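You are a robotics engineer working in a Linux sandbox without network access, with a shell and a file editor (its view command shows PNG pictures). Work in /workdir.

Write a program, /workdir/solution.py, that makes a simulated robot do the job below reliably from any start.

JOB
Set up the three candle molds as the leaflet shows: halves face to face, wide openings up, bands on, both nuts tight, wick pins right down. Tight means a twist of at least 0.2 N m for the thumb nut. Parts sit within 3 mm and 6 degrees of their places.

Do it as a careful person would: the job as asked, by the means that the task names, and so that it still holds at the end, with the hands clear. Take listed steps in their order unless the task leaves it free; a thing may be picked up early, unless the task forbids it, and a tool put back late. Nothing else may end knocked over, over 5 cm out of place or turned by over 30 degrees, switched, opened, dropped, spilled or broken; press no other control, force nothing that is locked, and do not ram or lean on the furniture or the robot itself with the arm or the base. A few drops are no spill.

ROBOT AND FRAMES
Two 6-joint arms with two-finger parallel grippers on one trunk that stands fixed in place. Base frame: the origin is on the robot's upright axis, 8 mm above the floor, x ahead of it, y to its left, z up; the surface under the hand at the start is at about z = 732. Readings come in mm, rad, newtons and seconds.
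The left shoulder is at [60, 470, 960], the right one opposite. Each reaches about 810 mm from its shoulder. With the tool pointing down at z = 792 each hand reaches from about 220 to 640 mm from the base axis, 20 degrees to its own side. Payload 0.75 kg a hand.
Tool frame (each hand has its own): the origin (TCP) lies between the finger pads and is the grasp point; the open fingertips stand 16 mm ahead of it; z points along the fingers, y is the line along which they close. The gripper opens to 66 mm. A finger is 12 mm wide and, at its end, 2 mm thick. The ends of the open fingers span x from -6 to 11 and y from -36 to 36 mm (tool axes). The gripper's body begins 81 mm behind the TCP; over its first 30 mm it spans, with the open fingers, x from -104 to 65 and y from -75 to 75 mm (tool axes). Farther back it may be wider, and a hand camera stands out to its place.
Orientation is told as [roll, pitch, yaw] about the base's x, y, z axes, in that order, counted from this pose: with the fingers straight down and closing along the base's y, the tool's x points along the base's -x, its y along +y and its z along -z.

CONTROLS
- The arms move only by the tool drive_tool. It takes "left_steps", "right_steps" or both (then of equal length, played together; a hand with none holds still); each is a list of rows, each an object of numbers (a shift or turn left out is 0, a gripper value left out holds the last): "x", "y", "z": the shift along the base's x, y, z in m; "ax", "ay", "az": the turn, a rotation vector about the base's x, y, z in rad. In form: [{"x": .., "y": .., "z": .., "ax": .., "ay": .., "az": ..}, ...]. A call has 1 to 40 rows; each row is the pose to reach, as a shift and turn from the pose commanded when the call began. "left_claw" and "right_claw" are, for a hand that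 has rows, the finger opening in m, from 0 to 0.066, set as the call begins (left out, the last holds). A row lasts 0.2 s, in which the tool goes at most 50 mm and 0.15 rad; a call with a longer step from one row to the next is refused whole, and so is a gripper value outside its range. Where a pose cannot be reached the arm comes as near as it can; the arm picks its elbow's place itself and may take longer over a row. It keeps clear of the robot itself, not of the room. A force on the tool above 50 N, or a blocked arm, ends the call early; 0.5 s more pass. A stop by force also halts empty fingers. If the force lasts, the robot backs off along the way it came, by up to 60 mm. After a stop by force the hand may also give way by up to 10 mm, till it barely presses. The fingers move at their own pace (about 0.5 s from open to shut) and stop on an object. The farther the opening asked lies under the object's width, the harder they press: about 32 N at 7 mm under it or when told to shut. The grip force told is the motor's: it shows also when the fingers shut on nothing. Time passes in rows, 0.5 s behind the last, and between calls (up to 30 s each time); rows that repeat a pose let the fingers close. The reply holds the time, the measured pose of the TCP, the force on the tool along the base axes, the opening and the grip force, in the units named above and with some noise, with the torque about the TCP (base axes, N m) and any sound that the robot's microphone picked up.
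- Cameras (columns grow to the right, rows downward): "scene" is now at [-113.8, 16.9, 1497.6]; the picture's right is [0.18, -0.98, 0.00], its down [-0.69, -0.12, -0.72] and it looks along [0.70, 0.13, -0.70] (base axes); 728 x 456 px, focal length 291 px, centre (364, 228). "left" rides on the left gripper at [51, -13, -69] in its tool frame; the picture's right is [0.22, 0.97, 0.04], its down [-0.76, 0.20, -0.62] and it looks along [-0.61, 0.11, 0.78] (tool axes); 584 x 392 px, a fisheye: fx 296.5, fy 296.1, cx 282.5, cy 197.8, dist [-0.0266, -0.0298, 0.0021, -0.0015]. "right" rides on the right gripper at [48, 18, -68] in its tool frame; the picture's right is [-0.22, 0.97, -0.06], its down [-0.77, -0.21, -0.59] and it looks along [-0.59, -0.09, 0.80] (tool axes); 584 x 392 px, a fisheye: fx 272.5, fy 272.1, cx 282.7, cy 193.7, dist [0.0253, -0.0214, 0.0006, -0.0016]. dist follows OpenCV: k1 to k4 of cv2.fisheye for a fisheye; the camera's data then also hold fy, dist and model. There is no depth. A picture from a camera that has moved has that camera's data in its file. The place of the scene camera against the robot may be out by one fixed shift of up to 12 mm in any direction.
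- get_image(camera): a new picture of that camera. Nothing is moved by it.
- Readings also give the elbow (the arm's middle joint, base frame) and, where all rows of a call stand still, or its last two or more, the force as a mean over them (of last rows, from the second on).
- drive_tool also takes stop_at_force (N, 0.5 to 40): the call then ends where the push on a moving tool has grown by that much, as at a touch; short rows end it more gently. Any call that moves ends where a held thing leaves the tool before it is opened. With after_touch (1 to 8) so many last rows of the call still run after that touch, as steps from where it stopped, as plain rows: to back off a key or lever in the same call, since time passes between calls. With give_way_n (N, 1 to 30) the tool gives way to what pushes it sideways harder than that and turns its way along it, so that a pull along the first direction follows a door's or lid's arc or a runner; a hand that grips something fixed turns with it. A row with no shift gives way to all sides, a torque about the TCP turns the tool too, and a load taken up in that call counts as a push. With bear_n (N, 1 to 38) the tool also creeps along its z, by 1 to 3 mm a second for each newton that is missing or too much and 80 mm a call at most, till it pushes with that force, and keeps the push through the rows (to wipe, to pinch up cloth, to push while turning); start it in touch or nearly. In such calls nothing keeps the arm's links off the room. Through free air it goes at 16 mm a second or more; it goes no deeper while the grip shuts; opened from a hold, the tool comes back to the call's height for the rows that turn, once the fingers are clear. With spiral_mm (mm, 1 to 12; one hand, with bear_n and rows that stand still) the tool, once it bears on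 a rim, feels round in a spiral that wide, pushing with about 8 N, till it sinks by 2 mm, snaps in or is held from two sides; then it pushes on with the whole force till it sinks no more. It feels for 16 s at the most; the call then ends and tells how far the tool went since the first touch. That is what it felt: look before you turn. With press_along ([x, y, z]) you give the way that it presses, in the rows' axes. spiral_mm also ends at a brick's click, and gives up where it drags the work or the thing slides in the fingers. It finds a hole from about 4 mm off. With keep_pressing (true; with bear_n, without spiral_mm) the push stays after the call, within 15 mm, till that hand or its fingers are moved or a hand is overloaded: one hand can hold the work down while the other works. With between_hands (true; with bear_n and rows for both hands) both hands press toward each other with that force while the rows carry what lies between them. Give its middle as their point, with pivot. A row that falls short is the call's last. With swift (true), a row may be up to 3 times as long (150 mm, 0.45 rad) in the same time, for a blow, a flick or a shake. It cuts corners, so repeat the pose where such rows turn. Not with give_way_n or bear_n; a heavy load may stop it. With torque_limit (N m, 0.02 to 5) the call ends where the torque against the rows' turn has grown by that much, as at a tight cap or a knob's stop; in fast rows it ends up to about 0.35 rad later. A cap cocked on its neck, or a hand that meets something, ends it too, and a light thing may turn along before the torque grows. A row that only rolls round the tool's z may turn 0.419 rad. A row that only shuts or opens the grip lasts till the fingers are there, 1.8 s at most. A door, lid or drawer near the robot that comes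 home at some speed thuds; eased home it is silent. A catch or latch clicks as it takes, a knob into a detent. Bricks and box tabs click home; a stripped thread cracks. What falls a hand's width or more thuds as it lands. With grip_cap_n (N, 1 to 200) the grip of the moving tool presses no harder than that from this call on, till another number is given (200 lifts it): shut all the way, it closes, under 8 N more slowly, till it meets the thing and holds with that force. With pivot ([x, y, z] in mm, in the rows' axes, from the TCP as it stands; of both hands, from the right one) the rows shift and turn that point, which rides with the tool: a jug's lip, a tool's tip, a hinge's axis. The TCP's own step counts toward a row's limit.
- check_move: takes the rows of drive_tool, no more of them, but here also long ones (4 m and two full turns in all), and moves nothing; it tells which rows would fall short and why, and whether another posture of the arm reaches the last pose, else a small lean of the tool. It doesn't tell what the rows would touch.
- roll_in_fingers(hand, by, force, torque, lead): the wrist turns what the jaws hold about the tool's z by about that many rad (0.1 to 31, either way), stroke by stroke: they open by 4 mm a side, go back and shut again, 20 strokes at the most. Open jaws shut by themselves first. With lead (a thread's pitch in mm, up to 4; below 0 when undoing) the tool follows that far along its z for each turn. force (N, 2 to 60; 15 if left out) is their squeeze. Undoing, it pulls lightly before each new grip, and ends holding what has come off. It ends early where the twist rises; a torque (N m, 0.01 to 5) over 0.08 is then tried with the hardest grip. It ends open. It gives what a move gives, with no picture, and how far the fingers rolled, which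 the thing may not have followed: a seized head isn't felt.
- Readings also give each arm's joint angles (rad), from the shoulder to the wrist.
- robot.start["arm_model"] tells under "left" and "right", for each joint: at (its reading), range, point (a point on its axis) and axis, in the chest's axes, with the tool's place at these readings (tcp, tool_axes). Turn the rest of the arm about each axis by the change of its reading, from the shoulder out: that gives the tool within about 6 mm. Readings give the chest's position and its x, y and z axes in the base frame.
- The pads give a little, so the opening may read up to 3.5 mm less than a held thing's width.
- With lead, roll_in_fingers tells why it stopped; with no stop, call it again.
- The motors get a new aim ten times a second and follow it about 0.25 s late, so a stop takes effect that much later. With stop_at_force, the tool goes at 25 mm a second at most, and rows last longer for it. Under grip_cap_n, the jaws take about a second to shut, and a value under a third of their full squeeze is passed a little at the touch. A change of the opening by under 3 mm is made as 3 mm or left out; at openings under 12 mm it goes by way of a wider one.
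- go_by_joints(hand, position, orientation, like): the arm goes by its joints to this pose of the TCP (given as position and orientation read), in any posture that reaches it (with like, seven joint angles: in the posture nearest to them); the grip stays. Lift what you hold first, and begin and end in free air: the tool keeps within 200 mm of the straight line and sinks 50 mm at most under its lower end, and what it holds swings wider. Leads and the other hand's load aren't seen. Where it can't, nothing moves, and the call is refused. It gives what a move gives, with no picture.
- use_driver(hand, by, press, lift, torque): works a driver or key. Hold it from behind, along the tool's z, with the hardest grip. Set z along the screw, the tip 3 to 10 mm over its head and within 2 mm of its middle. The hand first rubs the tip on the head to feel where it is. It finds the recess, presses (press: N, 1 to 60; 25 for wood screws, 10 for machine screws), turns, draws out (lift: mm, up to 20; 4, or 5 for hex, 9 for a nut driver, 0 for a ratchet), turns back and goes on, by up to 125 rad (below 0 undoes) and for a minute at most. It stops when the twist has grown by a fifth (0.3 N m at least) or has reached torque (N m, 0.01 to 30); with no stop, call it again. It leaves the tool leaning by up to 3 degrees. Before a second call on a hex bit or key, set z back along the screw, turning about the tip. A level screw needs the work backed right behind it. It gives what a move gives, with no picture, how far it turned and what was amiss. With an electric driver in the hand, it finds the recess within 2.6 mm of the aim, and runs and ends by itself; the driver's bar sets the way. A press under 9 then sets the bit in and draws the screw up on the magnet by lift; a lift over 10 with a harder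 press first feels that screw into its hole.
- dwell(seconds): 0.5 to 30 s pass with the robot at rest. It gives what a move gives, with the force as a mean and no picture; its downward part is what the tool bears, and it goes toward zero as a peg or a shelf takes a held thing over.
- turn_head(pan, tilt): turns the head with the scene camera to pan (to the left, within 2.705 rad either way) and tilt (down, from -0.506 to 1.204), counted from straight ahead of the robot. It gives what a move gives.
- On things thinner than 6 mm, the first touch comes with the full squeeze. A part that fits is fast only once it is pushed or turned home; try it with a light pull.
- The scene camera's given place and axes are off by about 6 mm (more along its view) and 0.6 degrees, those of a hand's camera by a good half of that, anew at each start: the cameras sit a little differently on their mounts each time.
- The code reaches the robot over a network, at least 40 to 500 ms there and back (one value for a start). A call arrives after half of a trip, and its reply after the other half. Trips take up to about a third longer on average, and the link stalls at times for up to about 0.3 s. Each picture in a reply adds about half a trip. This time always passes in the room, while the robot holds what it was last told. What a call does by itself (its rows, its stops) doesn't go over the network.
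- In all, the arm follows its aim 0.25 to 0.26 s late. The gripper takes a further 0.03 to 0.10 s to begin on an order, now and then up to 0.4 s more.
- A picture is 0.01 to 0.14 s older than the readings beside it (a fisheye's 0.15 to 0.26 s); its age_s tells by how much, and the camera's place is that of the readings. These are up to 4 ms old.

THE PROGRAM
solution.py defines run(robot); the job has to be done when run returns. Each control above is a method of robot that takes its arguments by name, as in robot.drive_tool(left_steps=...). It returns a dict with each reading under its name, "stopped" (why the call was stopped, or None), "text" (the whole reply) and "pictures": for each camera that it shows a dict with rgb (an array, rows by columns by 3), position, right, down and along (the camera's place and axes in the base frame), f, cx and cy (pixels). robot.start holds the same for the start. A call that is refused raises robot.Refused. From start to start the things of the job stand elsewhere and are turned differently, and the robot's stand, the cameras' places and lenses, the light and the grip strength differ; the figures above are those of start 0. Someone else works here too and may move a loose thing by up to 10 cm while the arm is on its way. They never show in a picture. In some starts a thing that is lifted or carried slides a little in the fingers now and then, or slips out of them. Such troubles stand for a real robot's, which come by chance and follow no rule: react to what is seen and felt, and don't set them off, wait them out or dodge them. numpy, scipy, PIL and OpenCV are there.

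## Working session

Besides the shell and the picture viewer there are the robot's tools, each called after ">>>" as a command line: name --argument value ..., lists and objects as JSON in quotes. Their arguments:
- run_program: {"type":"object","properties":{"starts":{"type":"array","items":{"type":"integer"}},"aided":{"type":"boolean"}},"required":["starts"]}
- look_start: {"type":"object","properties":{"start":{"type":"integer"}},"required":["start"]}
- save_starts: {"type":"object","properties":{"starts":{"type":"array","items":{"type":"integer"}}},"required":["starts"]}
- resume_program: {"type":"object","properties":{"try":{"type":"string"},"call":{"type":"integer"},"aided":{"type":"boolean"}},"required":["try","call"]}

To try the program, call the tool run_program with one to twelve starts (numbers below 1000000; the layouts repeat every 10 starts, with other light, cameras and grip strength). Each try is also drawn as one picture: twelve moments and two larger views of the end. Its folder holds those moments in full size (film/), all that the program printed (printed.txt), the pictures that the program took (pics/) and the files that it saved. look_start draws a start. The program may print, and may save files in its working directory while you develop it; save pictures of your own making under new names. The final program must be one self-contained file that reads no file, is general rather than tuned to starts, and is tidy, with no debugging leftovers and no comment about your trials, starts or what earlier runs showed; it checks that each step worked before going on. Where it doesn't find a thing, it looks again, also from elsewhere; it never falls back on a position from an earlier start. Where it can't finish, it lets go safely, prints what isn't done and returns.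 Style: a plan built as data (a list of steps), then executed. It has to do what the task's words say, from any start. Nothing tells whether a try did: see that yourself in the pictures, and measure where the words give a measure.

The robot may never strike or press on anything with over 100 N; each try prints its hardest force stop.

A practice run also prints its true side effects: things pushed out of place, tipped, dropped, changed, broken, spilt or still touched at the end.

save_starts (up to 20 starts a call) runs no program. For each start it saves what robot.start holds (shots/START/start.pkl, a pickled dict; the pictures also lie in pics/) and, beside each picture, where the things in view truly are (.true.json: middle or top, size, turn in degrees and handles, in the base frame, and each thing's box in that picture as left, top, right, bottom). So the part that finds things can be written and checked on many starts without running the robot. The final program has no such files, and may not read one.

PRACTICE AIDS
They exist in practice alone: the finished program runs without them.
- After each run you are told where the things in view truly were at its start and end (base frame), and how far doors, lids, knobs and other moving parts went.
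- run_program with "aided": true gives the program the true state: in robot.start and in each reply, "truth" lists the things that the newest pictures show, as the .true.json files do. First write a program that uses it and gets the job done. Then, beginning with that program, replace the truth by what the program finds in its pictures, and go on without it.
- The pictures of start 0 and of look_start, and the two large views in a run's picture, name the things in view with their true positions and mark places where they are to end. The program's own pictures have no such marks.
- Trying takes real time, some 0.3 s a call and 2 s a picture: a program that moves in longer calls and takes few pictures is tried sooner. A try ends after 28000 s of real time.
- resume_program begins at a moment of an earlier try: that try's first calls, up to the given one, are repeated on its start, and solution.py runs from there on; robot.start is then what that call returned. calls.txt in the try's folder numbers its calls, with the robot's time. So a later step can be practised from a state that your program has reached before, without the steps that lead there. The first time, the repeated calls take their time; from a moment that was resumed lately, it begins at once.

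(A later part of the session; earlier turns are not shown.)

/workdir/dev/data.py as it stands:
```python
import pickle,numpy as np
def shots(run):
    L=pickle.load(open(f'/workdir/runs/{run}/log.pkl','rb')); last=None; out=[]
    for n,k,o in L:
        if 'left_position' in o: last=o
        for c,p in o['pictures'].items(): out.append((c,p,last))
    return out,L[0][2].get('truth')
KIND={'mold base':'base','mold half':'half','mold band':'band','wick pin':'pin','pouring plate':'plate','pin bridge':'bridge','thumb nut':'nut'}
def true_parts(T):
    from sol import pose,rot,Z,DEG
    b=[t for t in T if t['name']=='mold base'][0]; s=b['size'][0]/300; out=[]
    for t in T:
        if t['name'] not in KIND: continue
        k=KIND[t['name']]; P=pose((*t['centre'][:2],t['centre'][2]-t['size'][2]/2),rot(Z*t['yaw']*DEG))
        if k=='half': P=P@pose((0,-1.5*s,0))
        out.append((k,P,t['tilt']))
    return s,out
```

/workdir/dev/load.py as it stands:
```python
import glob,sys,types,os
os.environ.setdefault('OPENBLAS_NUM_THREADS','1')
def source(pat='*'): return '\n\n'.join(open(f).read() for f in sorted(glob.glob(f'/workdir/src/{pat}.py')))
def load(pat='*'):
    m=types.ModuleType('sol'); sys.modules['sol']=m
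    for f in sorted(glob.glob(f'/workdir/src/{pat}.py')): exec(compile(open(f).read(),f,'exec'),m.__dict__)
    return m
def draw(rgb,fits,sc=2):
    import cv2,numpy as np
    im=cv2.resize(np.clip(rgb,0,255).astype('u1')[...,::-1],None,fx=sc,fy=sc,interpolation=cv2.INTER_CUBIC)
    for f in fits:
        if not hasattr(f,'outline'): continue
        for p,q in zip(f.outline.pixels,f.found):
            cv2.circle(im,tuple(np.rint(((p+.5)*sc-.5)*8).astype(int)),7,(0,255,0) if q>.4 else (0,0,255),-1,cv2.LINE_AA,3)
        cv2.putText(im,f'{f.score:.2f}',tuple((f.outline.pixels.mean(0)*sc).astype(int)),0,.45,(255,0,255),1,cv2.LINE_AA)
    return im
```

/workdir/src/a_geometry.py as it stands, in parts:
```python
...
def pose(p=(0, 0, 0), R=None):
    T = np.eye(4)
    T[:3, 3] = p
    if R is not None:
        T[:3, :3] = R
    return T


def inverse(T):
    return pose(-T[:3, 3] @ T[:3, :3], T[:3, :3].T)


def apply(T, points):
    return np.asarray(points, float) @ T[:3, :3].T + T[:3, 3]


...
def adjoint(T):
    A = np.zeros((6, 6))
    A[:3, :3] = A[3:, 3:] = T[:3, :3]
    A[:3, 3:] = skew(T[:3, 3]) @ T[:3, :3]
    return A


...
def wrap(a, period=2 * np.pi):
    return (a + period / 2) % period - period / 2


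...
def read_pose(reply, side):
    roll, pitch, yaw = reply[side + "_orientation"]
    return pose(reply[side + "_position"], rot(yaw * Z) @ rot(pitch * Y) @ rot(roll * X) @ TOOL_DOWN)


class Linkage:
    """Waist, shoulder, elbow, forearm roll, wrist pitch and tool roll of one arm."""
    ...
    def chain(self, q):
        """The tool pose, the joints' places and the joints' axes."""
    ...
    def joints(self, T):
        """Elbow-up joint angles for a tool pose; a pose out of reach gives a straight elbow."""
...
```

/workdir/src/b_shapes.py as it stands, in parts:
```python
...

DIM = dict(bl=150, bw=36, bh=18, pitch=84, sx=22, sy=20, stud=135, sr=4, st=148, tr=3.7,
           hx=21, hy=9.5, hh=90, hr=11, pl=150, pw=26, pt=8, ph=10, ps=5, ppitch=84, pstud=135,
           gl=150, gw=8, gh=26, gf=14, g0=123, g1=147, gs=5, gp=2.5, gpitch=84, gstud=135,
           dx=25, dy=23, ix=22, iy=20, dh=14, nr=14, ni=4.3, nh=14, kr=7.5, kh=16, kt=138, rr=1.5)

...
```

View /workdir/start0/pics/000_scene.png

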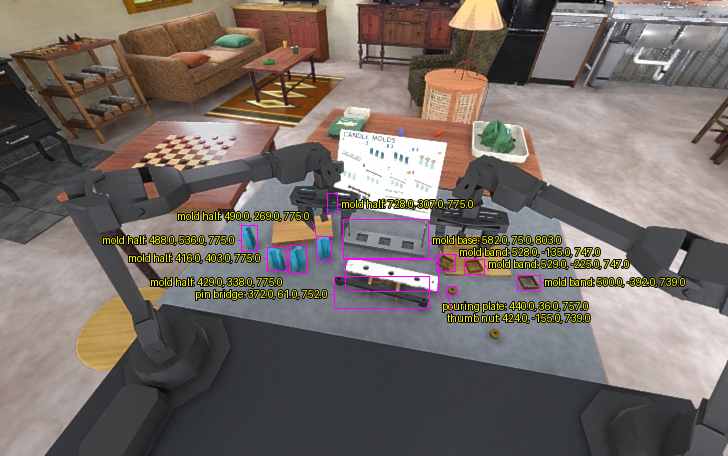

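View /workdir/v/a0.png

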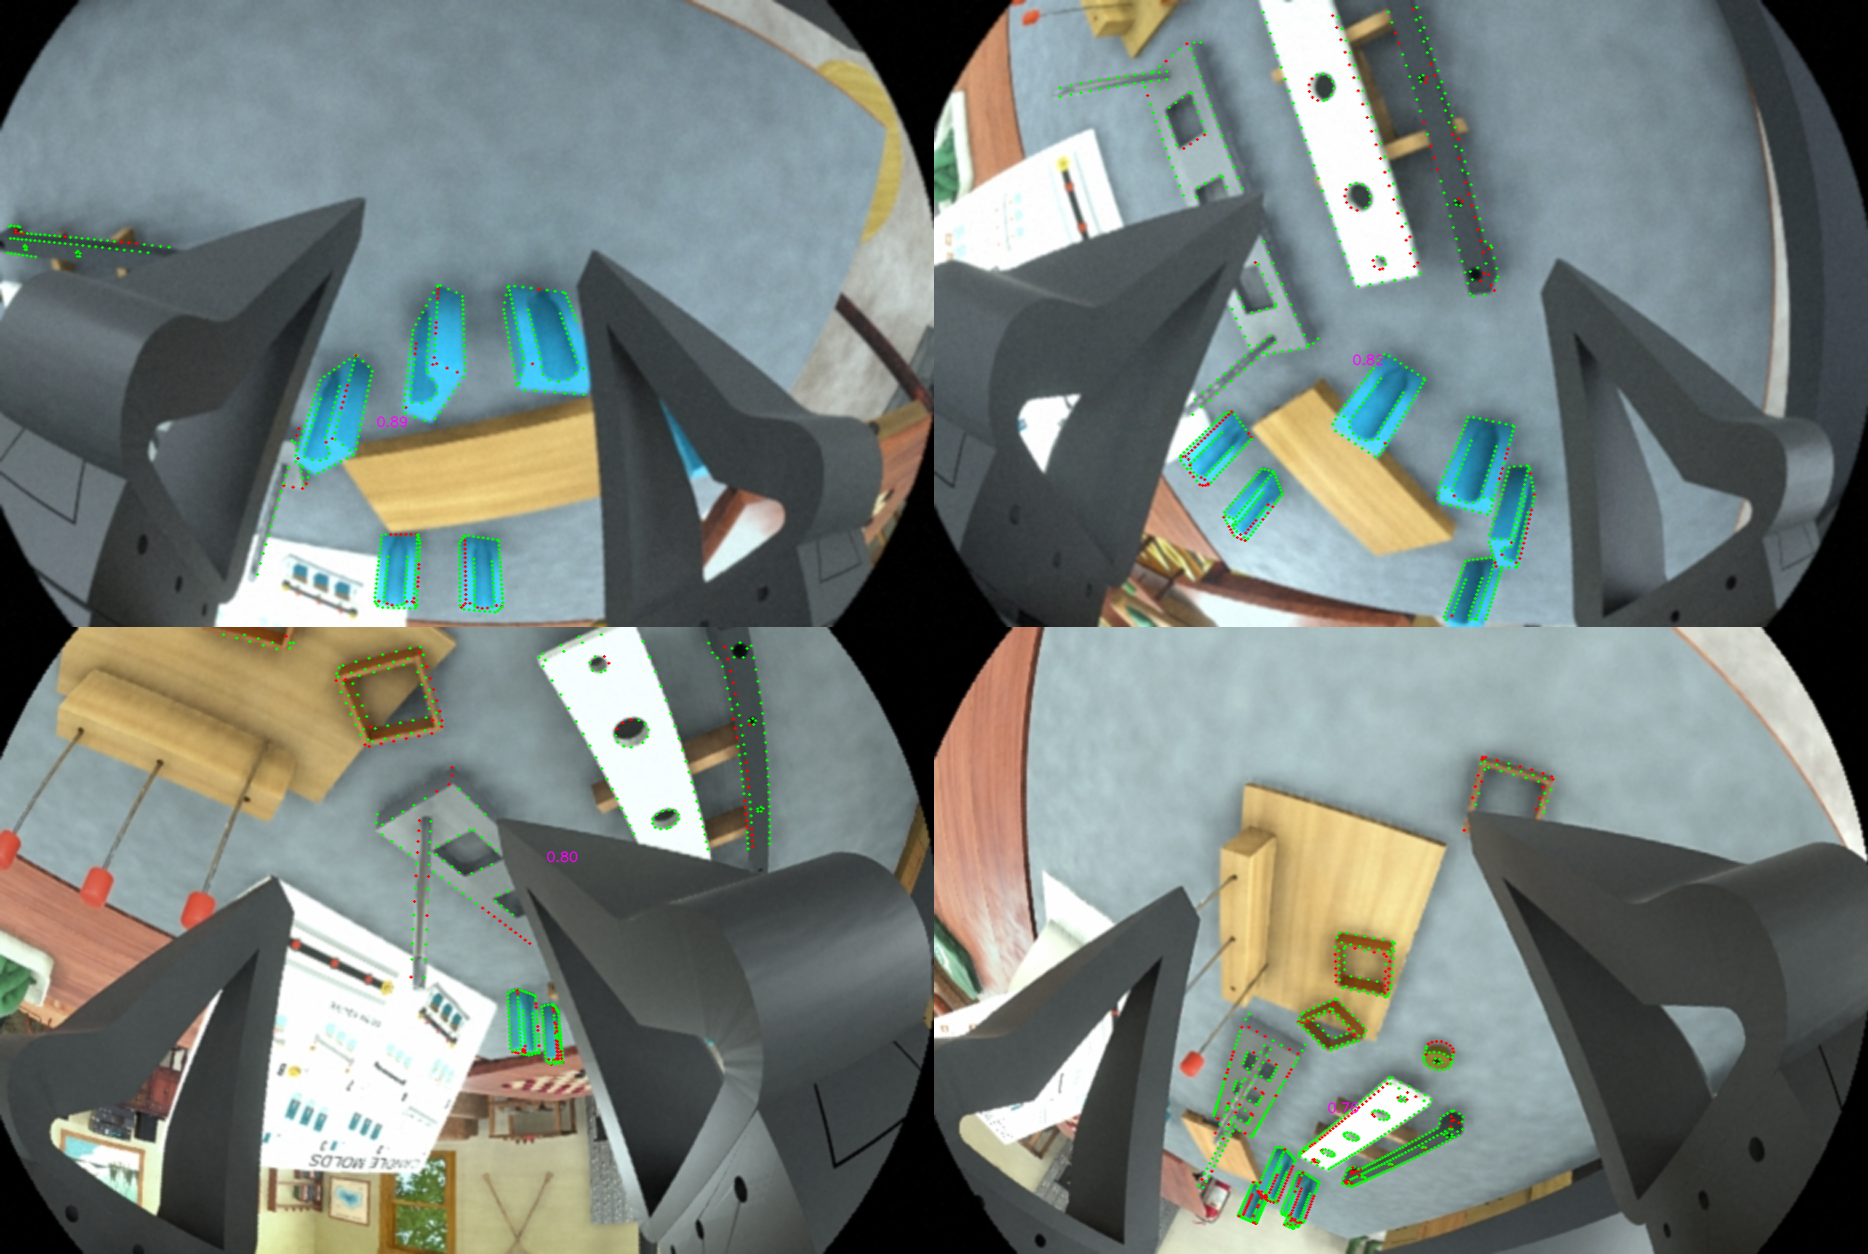

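```bash
cd /workdir && sed -i 's/DIM = dict(bl=150, bw=36, bh=18, pitch=84, sx=22, sy=20/DIM = dict(bl=150, bw=36, bh=20, pitch=85, sx=21.6, sy=19.6/; s/ph=10, ps=5, ppitch=84/ph=10.5, ps=4.5, ppitch=85/; s/gs=5, gp=2.5, gpitch=84/gs=4.5, gp=2.25, gpitch=85/; s/dx=25, dy=23, ix=22, iy=20/dx=24.7, dy=22.7, ix=21.7, iy=19.7/; s/ni=4.3/ni=4/; s/kh=16/kh=14/' src/b_shapes.py && (python3 dev/ba.py 0 3 > /tmp/ba1.txt & python3 dev/ba.py 5 8 > /tmp/ba2.txt; wait; cat /tmp/ba1.txt /tmp/ba2.txt)
cat > dev/kin.py <<'E'
import sys; sys.path.insert(0,'dev')
from load import *; m=load(); from sol import *
from data import *
np.set_printoptions(precision=1,suppress=True,linewidth=220)
st=sys.argv[1]
L=pickle.load(open(f'runs/008_start{st}/log.pkl','rb')); start=L[0][2]
cams=pickle.load(open(f'dev/camba{st}.pkl','rb'))
for h in HANDS:
    A=Linkage(start,h); print(h,A.shoulder,A.upper,A.fore,A.hand,A.bend/DEG)
    for c in cams:
        if c['h']!=h: continue
        q=A.joints(read_pose(c['r'],h)); qt=A.joints(c['C']@inverse(c['M']))
        print(c['i'],round(c['score'],2),q/DEG,(q-np.delete(c['r'][h+'_joint angles'],2))*1000,wrap(qt-q)*1000)
E
python3 dev/kin.py 0
```

```text
0
0.3
bl=150.00 bw=36.13 bh=20.00 pitch=84.91 sx=21.74 sy=19.76 stud=134.84 sr=3.89 st=148.00 tr=4.05 hx=21.07 hy=9.55 hh=89.94 hr=10.93 pl=151.28 pw=27.64 pt=8.00 ph=10.34 ps=4.26 ppitch=84.76 pstud=134.79 gl=149.95 gw=8.17 gh=26.35 gf=14.00 g0=122.71 g1=146.83 gs=4.35 gp=2.19 gpitch=84.89 gstud=134.84 dx=24.79 dy=22.57 ix=21.62 iy=19.74 dh=13.08 nr=14.12 ni=3.90 nh=11.68 kr=7.48 kh=14.09 kt=138.00 rr=1.74
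[[ 0.    0.   -0.13 -0.51 -0.36 -0.92 -0.26  0.21 -0.11]
 [ 0.   -0.35 -0.06  0.    0.   -0.95 -0.39  0.29 -0.18]]
base[-0.3 -0.1 -0.3] half[ 0.3  0.9 -0.7] half[-0.   0.5  0.3] half[-0.3 -0.1  0.2] half[0.  0.2 0. ] half[ 0.  -0.   1.1] half[-0.1 -0.3  0.7] band[-0.1  0.3 -0.4] pin[ 0.2 -2.1 -0.6] band[ 0.5 -0.1 -0.5] pin[ 0.  -2.  -0.5] band[-0.1 -0.5  1.1] pin[ 0.4 -1.   0.2] plate[0.1 0.3 0.2] bridge[ 0.  -0.4  0.2] nut[ 0.3 -0.2  2.4]
3
0.25
bl=150.00 bw=36.19 bh=20.00 pitch=84.94 sx=21.59 sy=19.64 stud=134.94 sr=4.04 st=148.00 tr=4.04 hx=20.99 hy=9.60 hh=90.12 hr=10.97 pl=150.15 pw=26.54 pt=8.00 ph=10.51 ps=4.36 ppitch=84.80 pstud=134.75 gl=150.73 gw=8.46 gh=26.81 gf=14.00 g0=122.69 g1=146.93 gs=4.35 gp=2.37 gpitch=84.83 gstud=134.77 dx=23.27 dy=21.81 ix=23.52 iy=21.60 dh=13.43 nr=13.91 ni=4.02 nh=11.04 kr=7.29 kh=13.75 kt=138.00 rr=1.51
[[ 0.   -0.31  0.27 -0.18 -0.09 -0.31 -0.74  0.04 -0.15]
 [ 0.   -0.34  0.   -0.03  0.   -0.08 -0.71  0.31 -0.15]]
base[-0.2  0.3  0.5] half[0.4 0.2 0.1] half[-0.2 -0.9 -0.1] half[-0.2  0.3  0.3] half[-0.2 -0.3  0.3] half[-0.2  0.6  0.6] half[ 0.2 -0.6  0.3] band[-0.8  0.2  0.1] pin[-0.8 -1.3 -0.6] band[ 0.6 -0.1  0.8] pin[-2.  -1.8 -0.4] pin[-1.6 -2.1 -0.4] plate[0.4 0.3 0.7] bridge[-0.1 -0.6  0.1] nut[-0.5 -0.2  4.2]
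5
0.3
bl=150.00 bw=36.16 bh=20.00 pitch=84.85 sx=21.55 sy=19.58 stud=134.70 sr=4.02 st=148.00 tr=4.22 hx=21.00 hy=9.50 hh=89.95 hr=10.90 pl=151.02 pw=27.74 pt=8.00 ph=10.33 ps=4.23 ppitch=84.75 pstud=134.74 gl=150.87 gw=8.83 gh=26.68 gf=14.00 g0=122.36 g1=146.45 gs=4.29 gp=2.08 gpitch=84.43 gstud=134.61 dx=23.72 dy=21.56 ix=23.60 iy=21.87 dh=12.50 nr=13.91 ni=3.79 nh=10.97 kr=7.51 kh=13.48 kt=138.00 rr=1.66
[[ 0.   -0.12  0.28 -0.33 -0.4  -1.14 -0.81  0.11 -0.1 ]
 [ 0.   -0.25  0.   -0.36  0.   -1.02 -0.82  0.12 -0.12]]
base[-0.5  0.3 -0.2] half[-0.3  0.3  0.7] half[0. 0. 0.] half[0.1 0.5 0.7] half[0.3 0.2 0.7] half[ 0.1  0.1 -0.7] half[-0.2 -0.   0.1] band[-0.4 -0.5 -2.3] pin[-2.6 -1.6 -0.1] band[-0.3 -0.  -1.6] pin[-2.5 -1.   0.1] pin[-2.4 -0.9  0.5] plate[-0.5 -0.9  0.3] bridge[-0.7 -0.4 -0.4] nut[ 0.5 -0.3  2. ]
8
0.23
bl=150.00 bw=36.13 bh=20.00 pitch=85.00 sx=21.55 sy=19.53 stud=134.98 sr=3.90 st=148.00 tr=3.51 hx=20.95 hy=9.43 hh=89.99 hr=10.91 pl=150.39 pw=26.55 pt=8.00 ph=10.48 ps=4.34 ppitch=84.96 pstud=134.97 gl=150.97 gw=8.66 gh=26.48 gf=14.00 g0=122.63 g1=147.08 gs=4.46 gp=2.30 gpitch=85.02 gstud=134.86 dx=24.71 dy=22.89 ix=21.74 iy=19.80 dh=13.53 nr=13.92 ni=3.95 nh=10.72 kr=7.26 kh=13.60 kt=138.00 rr=1.56
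[[ 0.   -0.14 -0.21 -0.26 -0.07 -0.18 -0.88  0.07 -0.01]
 [ 0.   -0.14 -0.1  -0.12  0.   -0.27 -0.79  0.09 -0.03]]
base[-0.3  0.1  0.3] half[-0.2  0.2  0.2] half[0.  0.7 0.5] half[0.6 0.1 0.5] half[0.5 0.3 0.5] half[ 0.4 -0.1  0.7] half[0.3 0.1 0.7] band[-0.1  0.5  0.2] pin[-2.2 -0.9 -0.6] band[ 0.2 -0.4  0.3] pin[-2.3 -2.2 -0.6] band[1.1 0.2 0.8] pin[-2.8 -2.  -0.5] plate[-0.2 -0.2  0.6] bridge[-0.1  0.5  0.2] nut[-0.1  0.4  4.1]
left [ 60. 470. 960.] 305.80820786891906 300.03529792342766 199.724234884002 11.22657774736487
0 0.79 [-41.2  10.   87.9   0.1  83.  -41.1] [-1438.7    -0.9    -0.2     3.7    -0.5 -1432.8] [-10.3  -2.2   5.8  12.8 -28.6 -20. ]
1 0.79 [-39.5  -2.5 120.3  -0.6  64.    7.6] [-1378.6     0.7    -0.7   -21.2    -1.8   267.2] [-18.5  -6.5   9.2  16.6 -30.2 -27.9]
2 0.79 [-40.   -3.5 121.2   0.5  63.9   6.6] [-1393.6    -0.7    -0.4    18.2     0.9   232.3] [-18.4  -5.    7.5  15.9 -28.8 -29.4]
3 0.78 [-40.3  -1.6 119.6  -0.4  63.6   6.4] [-1405.6    -0.6    -0.3   -13.8     0.3   225.4] [-17.5  -3.2   4.3  15.2 -25.5 -27.4]
4 0.81 [-41.6  -5.1 117.5  -0.5  48.  -19.7] [-1452.6    -0.2     0.4   -18.6    -2.2  -685.6] [-17.1  -2.9   5.2  20.3 -28.8 -29.3]
5 0.89 [-24.9  -5.4 121.4  -3.1  72.8 -13.8] [-870.    -0.8    1.  -107.8   -1.2 -482.1] [-15.5  -7.8   9.   16.3 -27.  -26.2]
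6 0.82 [-54.5  11.5  92.9 -10.   66.1 -40.7] [-1901.7    -1.      0.6  -349.2    -1.1 -1420.8] [-12.1  -0.2   2.3  13.5 -29.6 -21.5]
7 0.79 [ -59.2   29.9   67.8    5.1   84.2 -106.2] [-2066.5    -0.6     0.5   178.1    -0.7 -3708.3] [-15.2 -10.1  20.6  16.3 -42.5 -25.5]
8 0.81 [-17.   12.9  95.9   3.3  65.4  60.2] [-593.7   -0.5    2.   115.6    0.3 2100.8] [-12.  -11.4  16.7  20.8 -32.8 -24.1]
9 0.8 [-16.7  10.1  98.4   4.7  63.4  60.4] [-584.8    0.5   -0.   166.4   -0.9 2105.4] [-13.4  -8.9  15.6  22.3 -33.3 -25. ]
10 0.81 [-16.7  12.   97.4   3.   62.1  60.4] [-581.6   -0.3    0.7  103.6   -1.4 2108.4] [-12.  -11.8  17.7  21.2 -33.6 -25. ]
11 0.84 [-23.1   3.9 111.1  -0.7  57.1  44.6] [-805.6   -1.9    0.6  -21.8   -1.3 1556.4] [-15.9  -4.3   6.8  22.3 -24.1 -29.1]
12 0.88 [-16.5  -8.9 117.9   1.3  86.7   2.7] [-575.9   -0.8   -0.8   45.8    0.4   96.9] [-14.9  -5.7   8.1  17.2 -26.9 -27.4]
13 0.85 [-24.6  35.   64.8  -3.7  75.1 104.5] [-857.7   -1.3   -0.  -130.    -0.3 3650.2] [-13.5 -16.2  32.1  23.9 -45.9 -24.2]
14 0.82 [-49.7   3.6 106.3  -2.9  48.9 -99.2] [-1734.2    -0.5     1.6  -103.     -1.4 -3460.9] [-13.3  -4.2   7.7  15.3 -33.1 -22.6]
15 0.83 [ -49.8   -0.1  110.4   -1.8   45.3 -100.5] [-1738.3    -0.1     1.2   -66.8    -0.9 -3502.9] [-17.9  -0.9   0.5  22.5 -25.8 -30.4]
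16 0.82 [ -50.2    2.2  108.7   -2.6   45.  -100.8] [-1752.8     0.5    -0.5   -93.2     1.2 -3516.7] [-17.3  -4.    7.   21.9 -32.4 -32. ]
17 0.86 [-35.9  -8.9 121.9  -3.9  60.8 -18.1] [-1253.3    -0.8    -0.2  -135.9    -2.3  -632.5] [-17.5  -8.2   8.5  18.2 -28.1 -27.6]
18 0.87 [ -46.    24.4   73.2   -1.    57.8 -133.3] [-1605.5     0.3    -1.7   -34.8     2.7 -4650.7] [-16.8 -12.2  26.1  26.3 -47.5 -31.5]
19 0.81 [-11.5  23.4  83.6   2.7  62.4  94.8] [-401.3    0.9   -2.1   96.9    2.1 3309. ] [-10.4 -15.4  26.1  24.3 -39.  -25.5]
20 0.87 [ -44.    31.    69.7   -2.3   62.4 -126.2] [-1533.4    -1.5     1.4   -82.6    -2.2 -4403.3] [-14.5  -9.4  21.4  21.3 -42.8 -28. ]
21 0.83 [-28.6  16.7  93.9  -0.3  64.   18.6] [-998.5   -0.3    2.   -10.2   -0.6  651.3] [-15.3 -10.1  17.4  21.5 -34.9 -28.2]
22 0.84 [-44.4   4.5 101.9  -7.4  79.1 -33.6] [-1550.8    -0.3     1.   -257.7    -0.8 -1173.1] [-13.7  -1.4   1.7  12.3 -25.3 -23.4]
23 0.71 [-22.3   9.4 107.6  -5.2  39.4  82.3] [-778.9    1.3   -0.  -177.    -0.5 2872.9] [-14.4 -10.1  16.4  28.9 -34.3 -32.4]
24 0.79 [-42.8   1.2 115.4  -2.5  51.1 -34.2] [-1494.4     0.4     0.6   -87.9    -2.6 -1191.6] [-16.7  -4.2   6.9  18.8 -28.9 -27. ]
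25 0.8 [-30.5  -8.6 116.2  -0.8  68.2  15.9] [-1065.     -0.      2.6   -28.2    -2.2   556.6] [-17.1  -4.6   3.2  18.3 -23.2 -30.7]
26 0.89 [-14.5   0.6 107.8  -1.3  64.4  41.7] [-508.9    1.    -1.1  -46.3   -0.5 1458.2] [-14.1  -9.1  11.8  22.2 -27.5 -28.1]
27 0.81 [ -39.7   35.7   57.6   -3.7   57.1 -164.3] [-1386.6     1.8    -0.4  -129.9     1.8 -5733.3] [-14.7 -13.6  29.2  25.9 -47.6 -28.7]
28 0.81 [-25.2  11.6 101.4   7.4  74.8  65.2] [-879.2   -0.4    0.4  257.6   -0.7 2273.2] [-14.8  -9.1  16.7  18.7 -33.7 -29.7]
29 0.73 [-25.6  30.5  72.   11.8  46.   89.2] [-896.6    0.9    0.1  415.7    0.5 3111. ] [-15.  -17.8  33.7  38.1 -46.  -38.7]
30 0.88 [-29.   32.5  72.1   5.3  36.8 145.5] [-1012.7     0.4    -1.1   187.      0.7  5078.4] [-16.5 -14.2  28.4  42.9 -44.3 -42. ]
31 0.91 [-15.   22.3  95.1  35.4  26.7  89. ] [-523.8    0.7    1.2 1237.6   -1.5 3105.3] [ -9.  -10.7  16.2  24.2 -30.3 -23.5]
32 0.86 [ -7.6  33.5  68.4   5.3  44.7 104.3] [-265.4   -0.4   -2.3  186.6    0.6 3640.8] [-13.9 -17.6  31.9  42.  -41.3 -44.2]
right [  60. -470.  960.] 305.8078318159952 300.01596624179854 199.82594926585486 11.227344437515134
0 0.77 [52.9 20.3 71.  -0.  89.6 52.6] [-0.6 -1.8  1.6 -0.1 -2.1 -0.6] [-28.3  45.4 -72.   26.7  88.3  23.9]
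1 0.82 [64.9 28.7 67.5 -1.3 64.8 74.4] [ 0.2 -1.8  0.7 -2.5 -1.8  1.3] [-30.7  23.3 -39.4  39.4  66.1  15.7]
2 0.81 [63.7 28.1 67.8  1.3 64.6 72.8] [-0.7 -0.1  0.6  0.2  0.3  1. ] [-27.9  22.2 -37.1  34.4  65.9  20.3]
3 0.8 [64.4 30.  65.6 -0.2 64.2 72.8] [-0.5  0.2 -1.3 -0.5  0.2  1.7] [-29.9  26.3 -44.9  37.8  71.1  19.1]
4 0.8 [ 38.2  27.3  72.1  -8.6  86.4 -41.6] [ 0.1 -0.   0.8  0.7 -0.9  1.2] [-13.2  25.8 -43.   12.2  64.9  37.4]
5 0.8 [ 36.4  19.5  95.1   2.8  37.9 -31.2] [-0.1  0.2 -0.2 -0.1  0.  -1.4] [-14.3  25.3 -38.5  17.   62.4  40.2]
6 0.74 [ 22.8 -14.5 123.9  -5.8  52.1 -25.9] [-1.3 -1.4  0.9  1.5 -0.4 -0.4] [-15.4  30.4 -38.5  19.   59.9  34. ]
7 0.74 [ 10.1  23.4  72.9  -7.8  82.4 -91.4] [ 0.7  0.4 -1.8  0.7  1.7 -0.2] [-21.4 -10.3  31.2  31.1  -3.3  35.8]
8 0.8 [ 44.   27.5  64.9 -11.5  96.7 -66.4] [-0.5  0.6 -0.9  0.2 -0.2  0.3] [ -8.8  13.2 -18.    7.   45.8  44.2]
9 0.8 [ 43.4  26.6  65.6 -10.6  96.7 -66.5] [-0.7 -0.9  0.7  2.1 -1.5  0.3] [-11.4  22.  -33.    8.6  57.2  39.7]
10 0.8 [ 44.   28.8  64.8 -11.8  96.1 -66.6] [ 0.1 -1.2 -0.1  1.7  0.2 -1.2] [-12.7  24.2 -38.1   9.9  59.9  37.8]
11 0.71 [ 18.6  23.1  84.2 -10.8  61.2 -70. ] [-1.1 -2.1  0.8  0.9 -2.1  0.7] [-17.1  -2.   15.3  20.4   5.2  42.5]
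12 0.8 [53.5 27.7 75.8 -2.  66.3 -2.7] [-0.8 -0.9  2.1  0.1 -3.7  1.2] [-20.7  25.9 -43.6  21.3  70.7  28.9]
13 0.84 [44.1 26.7 68.5 -0.1 94.8  0.3] [-0.6 -0.9  0.9  0.9 -0.4  0.1] [-17.8  40.6 -66.5  16.2  83.1  34.3]
14 0.76 [   5.3   17.2   92.1    5.4   51.7 -127.3] [-1.1  0.3  1.3  0.5 -0.4 -0.1] [-17.7  15.6  -8.3  36.5  25.6  26.9]
15 0.77 [   6.1   14.8   96.2    3.2   46.1 -125. ] [ 1.2 -0.3 -1.3 -1.6  2.3  1.4] [-19.3  15.3  -5.5  37.   21.   23.5]
16 0.78 [   6.2   17.4   94.9    1.9   45.1 -124.5] [-1.3 -1.   0.3  2.5  0.6 -1.7] [ -9.4  17.4 -21.6  18.6  40.7  44.2]
17 0.79 [ 47.3  13.3  87.2  -1.3  83.2 -10.9] [-0.9  0.3 -2.4  0.9  0.5 -0.8] [-12.3  15.2 -12.2   9.3  38.9  41.9]
18 0.74 [ 40.1  -9.7 116.2  -4.6  56.4 -17.9] [-0.9 -0.4 -0.1  0.5  1.1 -0.9] [  8.4  37.7 -36.5  -9.2  55.1  75.7]
19 0.79 [ 51.9   1.4 114.8   0.5  55.2  12.6] [ 0.4 -1.3  0.5 -0.6 -0.9  0.2] [-23.9  20.9 -27.3  21.2  57.2  25.7]
20 0.67 [ 26.9   2.2 111.6  -7.8  53.9 -38.7] [-0.  -0.9  0.3  0.7  0.3 -1.4] [-12.1  26.1 -35.3  14.2  55.3  38.6]
21 0.66 [ 28.5  18.5  90.3  -2.7  73.8 -16.3] [-1.4 -1.3 -0.3  1.7 -1.8 -1. ] [ -9.2  26.6 -39.   11.6  61.4  45.9]
22 0.72 [ 22.5   8.1  99.   -6.1  85.7 -39.9] [-0.1  0.1 -0.5  0.3  0.9 -0.5] [ -4.9  20.3 -28.8   9.5  53.7  48.3]
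23 0.77 [ 39.  -10.5 126.2   1.9  51.6  14.6] [-0.4 -0.6 -0.4  0.3  0.4  3. ] [-38.7  34.3 -52.6  37.7  81.6   5.6]
24 0.78 [43.7 29.4 62.4  4.9 96.  23.9] [-0.5  0.2 -0.3 -1.1  1.7  1.6] [-14.4  16.  -23.1  14.6  48.7  36.7]
25 0.8 [ 50.7  22.9  84.1  -1.4  63.7 -29.7] [-1.6 -0.3 -0.4 -0.2  0.1 -0.1] [-18.   24.2 -38.5  17.   65.3  34.1]
26 0.82 [50.7 25.8 76.2 -1.2 71.2 -5. ] [-0.3 -0.1 -0.4  2.  -0.2  0.1] [-19.4  27.1 -43.4  18.6  68.5  30.9]
27 0.72 [ 22.   40.8  42.7  -5.9  99.2 -53.7] [ 0.6  1.6 -1.4  0.1  0.7  1.3] [ -9.2  31.5 -56.5  12.9  66.3  37. ]
28 0.82 [ 51.1  16.4  90.5  -4.6  69.8 -18.2] [ 0.  -0.3  1.7 -0.5 -1.7  1. ] [-23.9  31.6 -51.3  22.6  77.6  25.3]
29 0.84 [ 25.7  30.4  73.7 -14.1  39.1 -99.6] [-0.8 -0.9  0.8  2.6  0.9 -1.9] [ -8.3  29.1 -50.6  11.9  66.9  41.4]
30 0.82 [ 22.3  46.3  48.    0.   51.  -97.9] [-0.6  2.6 -3.2  2.3  2.8  0.2] [ -7.3  27.3 -54.9   7.3  63.4  44.1]
31 0.8 [  22.7   37.3   69.4   -6.7   32.9 -104.2] [-0.6 -0.5 -0.1  1.3  2.1  0.7] [  7.8  37.6 -87.1 -57.8 119.   83.7]
32 0.85 [  28.3   37.2   67.8  -16.7   29.4 -103.5] [-0.4 -1.2  1.  -0.8  1.5  1.5] [-14.6  -6.2  27.   -3.8 -25.6  65.9]
```

```bash
cd /workdir && cat > dev/kin.py <<'E'
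import sys; sys.path.insert(0,'dev')
from load import *; m=load(); from sol import *
from data import *
np.set_printoptions(precision=1,suppress=True,linewidth=250)
def grav(A,q):
    T,P,Ax=A.chain(q)
    ms=[(0.8,(P[1]+P[2])/2*1+ (P[2]-P[1])*.15,1),(0.35,P[2]+(P[3]-P[2])*.35,2),(0.5,P[2]+(P[3]-P[2])*.85,3),(0.65,apply(T,(0,0,-120)),5),(0.05,apply(T,(50,0,-80)),5)]
    tau=np.zeros(6)
    for mm,c,l in ms:
        for j in range(l+1): tau[j]+=Ax[j]@np.cross(c-P[j],-9.81*mm*Z)/1000
    return tau
for st in sys.argv[2:]:
  L=pickle.load(open(f'runs/008_start{st}/log.pkl','rb')); start=L[0][2]; s=true_parts(start['truth'])[0]
  cams=pickle.load(open(f'dev/camba{st}.pkl','rb'))
  for h in HANDS:
    A=Linkage(start,h); rows=[]
    for c in cams:
        if c['h']!=h: continue
        q=A.joints(read_pose(c['r'],h)); T,P,Ax=A.chain(q); C0=T@c['M']
        e=log(inverse(C0)@c['C'])
        Jq=adjoint(inverse(C0))@np.r_[np.cross(P,Ax).T,Ax.T]; tau=grav(A,q)
        F=np.c_[Jq,Jq*tau,adjoint(inverse(c['M'])),adjoint(inverse(C0)@pose(A.shoulder)),Jq*np.tanh(tau/.02),Jq*np.sin(q),Jq*np.cos(q)]
        cov=np.linalg.inv(c['H'])*4
        rows.append((e,F,cov,Jq,c,tau))
    out=[]
    for name,sd in (('off',[.03]*6+[0]*6+[2]*3+[.01]*3+[1]*3+[.001]*3+[0]*18),('off+g',[.03]*6+[0,.005,.01,.05,.05,.1]+[2]*3+[.01]*3+[1]*3+[.001]*3+[0]*18),('+base',[.03]*6+[0,.005,.01,.05,.05,.1]+[2]*3+[.01]*3+[5]*3+[.01]*3+[0]*18),('+bl',[.03]*6+[0,.005,.01,.05,.05,.1]+[2]*3+[.01]*3+[1]*3+[.001]*3+[.01]*6+[0]*12),('+ecc',[.03]*6+[0,.005,.01,.05,.05,.1]+[2]*3+[.01]*3+[1]*3+[.001]*3+[0]*6+[.01]*12)):
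        W0=np.diag(1/(np.array(sd)+1e-7)**2); x=np.zeros(len(sd)); w=np.ones(len(rows))
        for it in range(8):
            H=W0.copy(); g=np.zeros(len(sd)); Ws=[]
            for k,(e,F,cov,Jq,c,_) in enumerate(rows):
                W=np.linalg.inv(cov+Jq@Jq.T*.0005**2); Ws.append(W); H+=w[k]*F.T@W@F; g+=w[k]*F.T@W@e
            x=np.linalg.solve(H,g); chi=np.array([(r[0]-r[1]@x)@W@(r[0]-r[1]@x) for r,W in zip(rows,Ws)]); w=1/(1+chi/20)
        print(st,h,name.ljust(6),'chi',np.median(chi).round(1),'off',x[:6]*1e3,'g',x[7:12]*1e3,'M',x[12:15],x[15:18]*1e3,*(['B',x[18:21],x[21:24]*1e3] if name=='+base' else [x[24:30]*1e3] if name=='+bl' else [x[30:]*1e3] if name=='+ecc' else []))
        if name==sys.argv[1]:
            for (e,F,cov,Jq,c,tau),ch in zip(rows,chi):
                r=e-F@x; d=.003**2*Jq.T@np.linalg.solve(cov+Jq@Jq.T*.003**2,r)
                print('  ',c['i'],round(ch),d*1e3,(adjoint(c['M'])@Jq@d)[:3],np.sqrt(np.diag(cov))[:3],tau*10)
E
python3 dev/kin.py x 0 3 5 8
```

```text
0 left off    chi 1.7 off [ -5.9   3.1  -3.1  17.9 -30.8 -14.9] g [-0.  0. -0. -0. -0.] M [-0.1 -0.1 -0. ] [ 1.5  2.  -1.7]
0 left off+g  chi 1.6 off [ -5.9   4.7  -4.9  17.9 -30.8 -15. ] g [ -0.1   0.4  -0.7  -0.8 -68.4] M [-0.1 -0.1 -0. ] [ 1.5  2.2 -1.7]
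0 left +base  chi 1.3 off [ -4.3   5.3  -5.7  17.8 -31.7 -14. ] g [ -0.4   0.3   0.6  -2.4 -37.1] M [-0.1  0.1  0. ] [ 1.5  1.2 -1.6] B [-6.5 -1.   1. ] [ 3.9  2.6 -0.5]
0 left +bl    chi 1.6 off [ -5.9   4.2  -4.   17.9 -30.7 -15. ] g [-0.1  0.2 -1.6 -1.  -1.7] M [-0.1 -0.1 -0. ] [ 1.4  2.3 -1.7] [ 0.   0.5 -0.4  0.1  0.1 -2.1]
0 left +ecc   chi 1.7 off [ -6.1  -4.3   7.3  17.8 -33.1 -15.9] g [  0.5   0.3   2.5  -5.7 -24.3] M [-0.3 -0.2  0.2] [ 1.5  2.4 -1.8] [ 5.6 -2.7 -1.9  0.5 -0.9  1.9  2.9 -1.1  2.2  0.1  2.5  0.4]
0 right off    chi 3.1 off [-8.3  2.7 -6.7 18.2 49.2 38.8] g [ 0. -0. -0. -0. -0.] M [-0.7  0.1  1.5] [2.  4.6 4.3]
0 right off+g  chi 2.8 off [ -8.4   5.8 -10.   18.5  49.1  38.9] g [  -0.2    0.8   -5.7   -7.3 -126.6] M [-0.7  0.2  0.4] [2.2 4.4 4.3]
0 right +base  chi 2.4 off [-6.7 -7.1 -3.  19.3 52.  39.4] g [   0.3   -0.3   -6.4   -7.8 -109.4] M [-0.5  0.5 -0.6] [1.7 4.1 4.4] B [ 8.1  0.9 -2.8] [-4.7  0.1 -0.7]
0 right +bl    chi 3.0 off [ -8.6   5.7 -10.5  18.6  49.6  38.7] g [ -0.2   1.   -7.4 -11.1 -10.7] M [-0.8  0.1  0.3] [2.2 4.7 4.3] [ 0.   0.6 -1.2  0.1  0.5 -4. ]
0 right +ecc   chi 2.9 off [ -5.8   7.2 -15.1  16.8  39.9  38.1] g [  0.8  -0.8   2.2   4.6 -77.4] M [-0.5  0.1 -0.2] [1.4 5.  4.2] [-6.5 -5.9  1.5  2.9 10.5 -0.9  1.4  3.9 -2.7  1.8 -2.7 -0.5]
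3 left off    chi 3.7 off [-16.3   8.1  -7.8  61.6  25.6 -30.3] g [ 0. -0. -0.  0. -0.] M [ 1.6 -2.6 -5.3] [-5.3  2.3 -3.4]
3 left off+g  chi 3.9 off [-16.6   5.5   2.5  61.6  25.8 -30.8] g [   0.3   -2.8    5.2    4.1 -129.7] M [ 1.5 -2.6 -5. ] [-5.4  2.9 -3.4]
3 left +base  chi 2.3 off [-15.1  13.6  -1.4  60.3  22.8 -31.1] g [  -0.1   -1.4    8.9    8.4 -124.2] M [ 1.8 -2.6 -3.9] [-4.3  1.8 -3.5] B [ 2.4 -3.4  3.8] [ 5.  -8.8 -1.7]
3 left +bl    chi 3.1 off [-16.6   5.    2.1  61.5  25.6 -30.9] g [  0.3  -2.7  -0.4   0.3 -18.7] M [ 1.5 -2.6 -5. ] [-5.6  3.1 -3.4] [ 0.   0.6  0.2  0.6  0.7 -3.3]
3 left +ecc   chi 2.7 off [-10.7   5.   -9.5  58.9  20.9 -30.6] g [   0.9    0.2   22.7   -3.7 -176.9] M [ 1.7 -2.6 -5.2] [-5.6  2.7 -3.4] [ 1.7 -3.3 -2.6  9.4  5.5 -2.  -6.3 -1.  -2.   2.7  4.4  1.2]
3 right off    chi 4.3 off [ 20.3   4.6  -6.4 -60.5   2.7  22.9] g [0. 0. 0. 0. 0.] M [-0.2  0.3  0.3] [-1.4  3.5  2.5]
3 right off+g  chi 4.2 off [ 20.7  -3.4  -6.  -60.9   2.9  23.1] g [ 0.5  0.8 10.1  3.6 10.4] M [-0.2  0.3  1. ] [-1.4  4.3  2.6]
3 right +base  chi 3.9 off [ 18.5  -5.1  -6.2 -59.9   3.6  22.9] g [ 0.6  1.1  8.9  1.6 12.1] M [0.  0.3 0.6] [-2.   3.7  2.5] B [ 0.8  2.8 -1.4] [-2.9 -3.4  2.1]
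3 right +bl    chi 3.6 off [ 21.   -2.1  -5.9 -60.9   2.7  23.4] g [ 0.4  0.9 -2.9  4.2 -9.3] M [-0.2  0.3  1.1] [-1.3  4.3  2.6] [ 0.  -0.2 -0.7  1.2 -0.1  0.7]
3 right +ecc   chi 3.5 off [ 27.2   0.3  -0.8 -58.2  -3.8  23.2] g [ 0.8 -1.  23.5  4.8 18.5] M [0.  0.4 0.5] [-1.4  4.5  2.6] [-5.8 -5.2 -1.1  7.6  5.7  0.  -4.3 -1.4  1.4 -2.8  1.5 -0.5]
5 left off    chi 3.2 off [  0.4   4.4 -10.8  -2.2  12.  -36. ] g [-0. -0.  0. -0. -0.] M [-0.3  0.2  0.6] [ 3.4  1.4 -4. ]
5 left off+g  chi 2.9 off [  0.6   9.4  -7.6  -2.6  12.4 -35.8] g [ -0.3  -1.5  -3.2  -3.2 -18.8] M [-0.2  0.3 -0.2] [ 3.5  0.9 -4. ]
5 left +base  chi 2.3 off [  0.5  -3.9  -6.8  -1.3  11.7 -36.1] g [-0.1 -0.5 -0.5 -2.  -0.3] M [-0.2  0.3  0.5] [ 2.8  0.3 -4. ] B [0.3 0.1 1.3] [ 2.8 10.8  0.1]
5 left +bl    chi 2.8 off [  0.7   7.5  -8.8  -2.6  13.1 -35.7] g [-0.3 -0.9 -9.  -6.1 -6. ] M [-0.3  0.3  0.1] [ 3.2  1.2 -4. ] [ 0.   0.8 -1.   0.7  0.6 -1. ]
5 left +ecc   chi 2.6 off [  5.5   4.  -13.2  -4.6   9.1 -35.6] g [  0.2   0.7 -10.1 -15.  -22.3] M [-0.3  0.3 -0.2] [ 3.6  0.7 -4. ] [ 4.1 -3.6 -1.6 -2.4  2.3 -0.2 -3.7  2.1  0.6  1.9  5.6 -1.1]
5 right off    chi 8.1 off [  4.1  -1.1   3.  -19.4  48.4   7.2] g [-0. -0. -0.  0. -0.] M [-1.5 -0.6  1. ] [-1.7  8.5  0.8]
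5 right off+g  chi 9.5 off [  4.1  14.8  12.7 -18.7  53.9   7.9] g [  -1.    -5.9   -6.2    7.1 -162.7] M [-1.4 -0.4  0.4] [0.5 7.2 0.9]
5 right +base  chi 5.5 off [  3.6 -20.7  18.3 -14.5  52.3   6.9] g [  -0.2   -2.7  -14.8   -6.6 -117. ] M [-0.9  0.1 -1.7] [0.4 4.3 0.8] B [11.7  1.8 -1.9] [-18.9   8.6   0.4]
5 right +bl    chi 9.9 off [  3.2  13.4  18.8 -17.8  56.6   7.6] g [ -0.9  -9.1 -23.6   6.6 -26.7] M [-1.5 -0.6  0.8] [1.8 7.8 0.8] [  0.    1.5   2.1   1.6   1.2 -10.4]
5 right +ecc   chi 6.1 off [ -1.2  29.3  -3.5 -19.3  50.2   8.7] g [   0.3   -5.6    7.3   19.3 -103.8] M [-0.6 -0.3 -0.8] [1.1 6.7 1. ] [ -7.4  -6.7 -10.8   5.6  12.5   2.   13.7  -1.9 -10.    0.5  -5.1  -0.9]
8 left off    chi 2.8 off [-8.9  4.  -1.8 33.2 22.5 20.7] g [-0. -0.  0. -0. -0.] M [ 2.  -2.7 -5.8] [-4.4  2.3  2.3]
8 left off+g  chi 3.0 off [-8.9  4.3 -1.1 33.1 22.9 20.7] g [  0.   -0.5  12.8  -0.  -92. ] M [ 2.1 -2.7 -5.8] [-4.6  2.8  2.3]
8 left +base  chi 2.6 off [-8.4  3.1 -2.  32.1 22.7 20.4] g [  0.    0.2  10.9   0.7 -94.2] M [ 2.1 -2.7 -5.8] [-4.   2.8  2.3] B [ 4.3 -2.1  0.5] [ 3.2 -2.8 -0.9]
8 left +bl    chi 3.0 off [-9.   3.7 -1.  33.1 23.1 20.6] g [ 0.  -0.6 11.6 -0.4 -3.3] M [ 2.1 -2.7 -5.8] [-4.6  3.   2.3] [ 0.   0.4 -0.1  0.3  0.2 -2.7]
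8 left +ecc   chi 2.6 off [-7.   6.8  7.4 33.3 18.3 21.3] g [  0.2  -3.4   8.   -1.4 -71.2] M [ 2.2 -2.6 -5.8] [-4.7  2.8  2.4] [-0.7 -4.4  1.8 -1.8  3.  -0.4 -2.2 -1.8  3.2  0.1  3.6 -0.3]
8 right off    chi 6.0 off [ 15.9   4.7   5.4 -42.2 -33.6  82.5] g [ 0.  0. -0. -0. -0.] M [-0.4  0.2 -1.1] [ 2.2 -2.4  9.2]
8 right off+g  chi 4.9 off [ 15.7  -9.2  12.6 -42.6 -31.5  82.4] g [   1.    -0.8    5.    -0.5 -113.1] M [-0.2  0.3 -0.6] [ 1.6 -1.6  9.2]
8 right +base  chi 3.1 off [ 12.9  -8.    4.3 -40.  -28.9  81.2] g [  0.9   1.4  -2.9  -6.9 -78.9] M [ 0.   0.1 -1.8] [-0.2 -1.9  9. ] B [-2.5  3.5 -4.8] [ -5.6 -11.4   1.4]
8 right +bl    chi 4.5 off [ 15.7  -8.5  11.3 -42.8 -30.5  82.4] g [  1.   -1.   14.1  -4.1 -12.7] M [-0.3  0.3 -0.4] [ 1.6 -1.8  9.2] [ 0.  -0.9  1.3 -0.7  0.7 -2.9]
8 right +ecc   chi 2.6 off [ 30.7  -3.5  29.3 -37.  -41.9  79.9] g [-0.7 -4.5 11.1  4.2 -8.2] M [-0.1  0.6  0. ] [ 2.3 -1.3  8.9] [-11.2   3.4  -0.9   5.2   4.6   0.  -11.4   5.3   6.1  -5.5   3.8   2.4]
```

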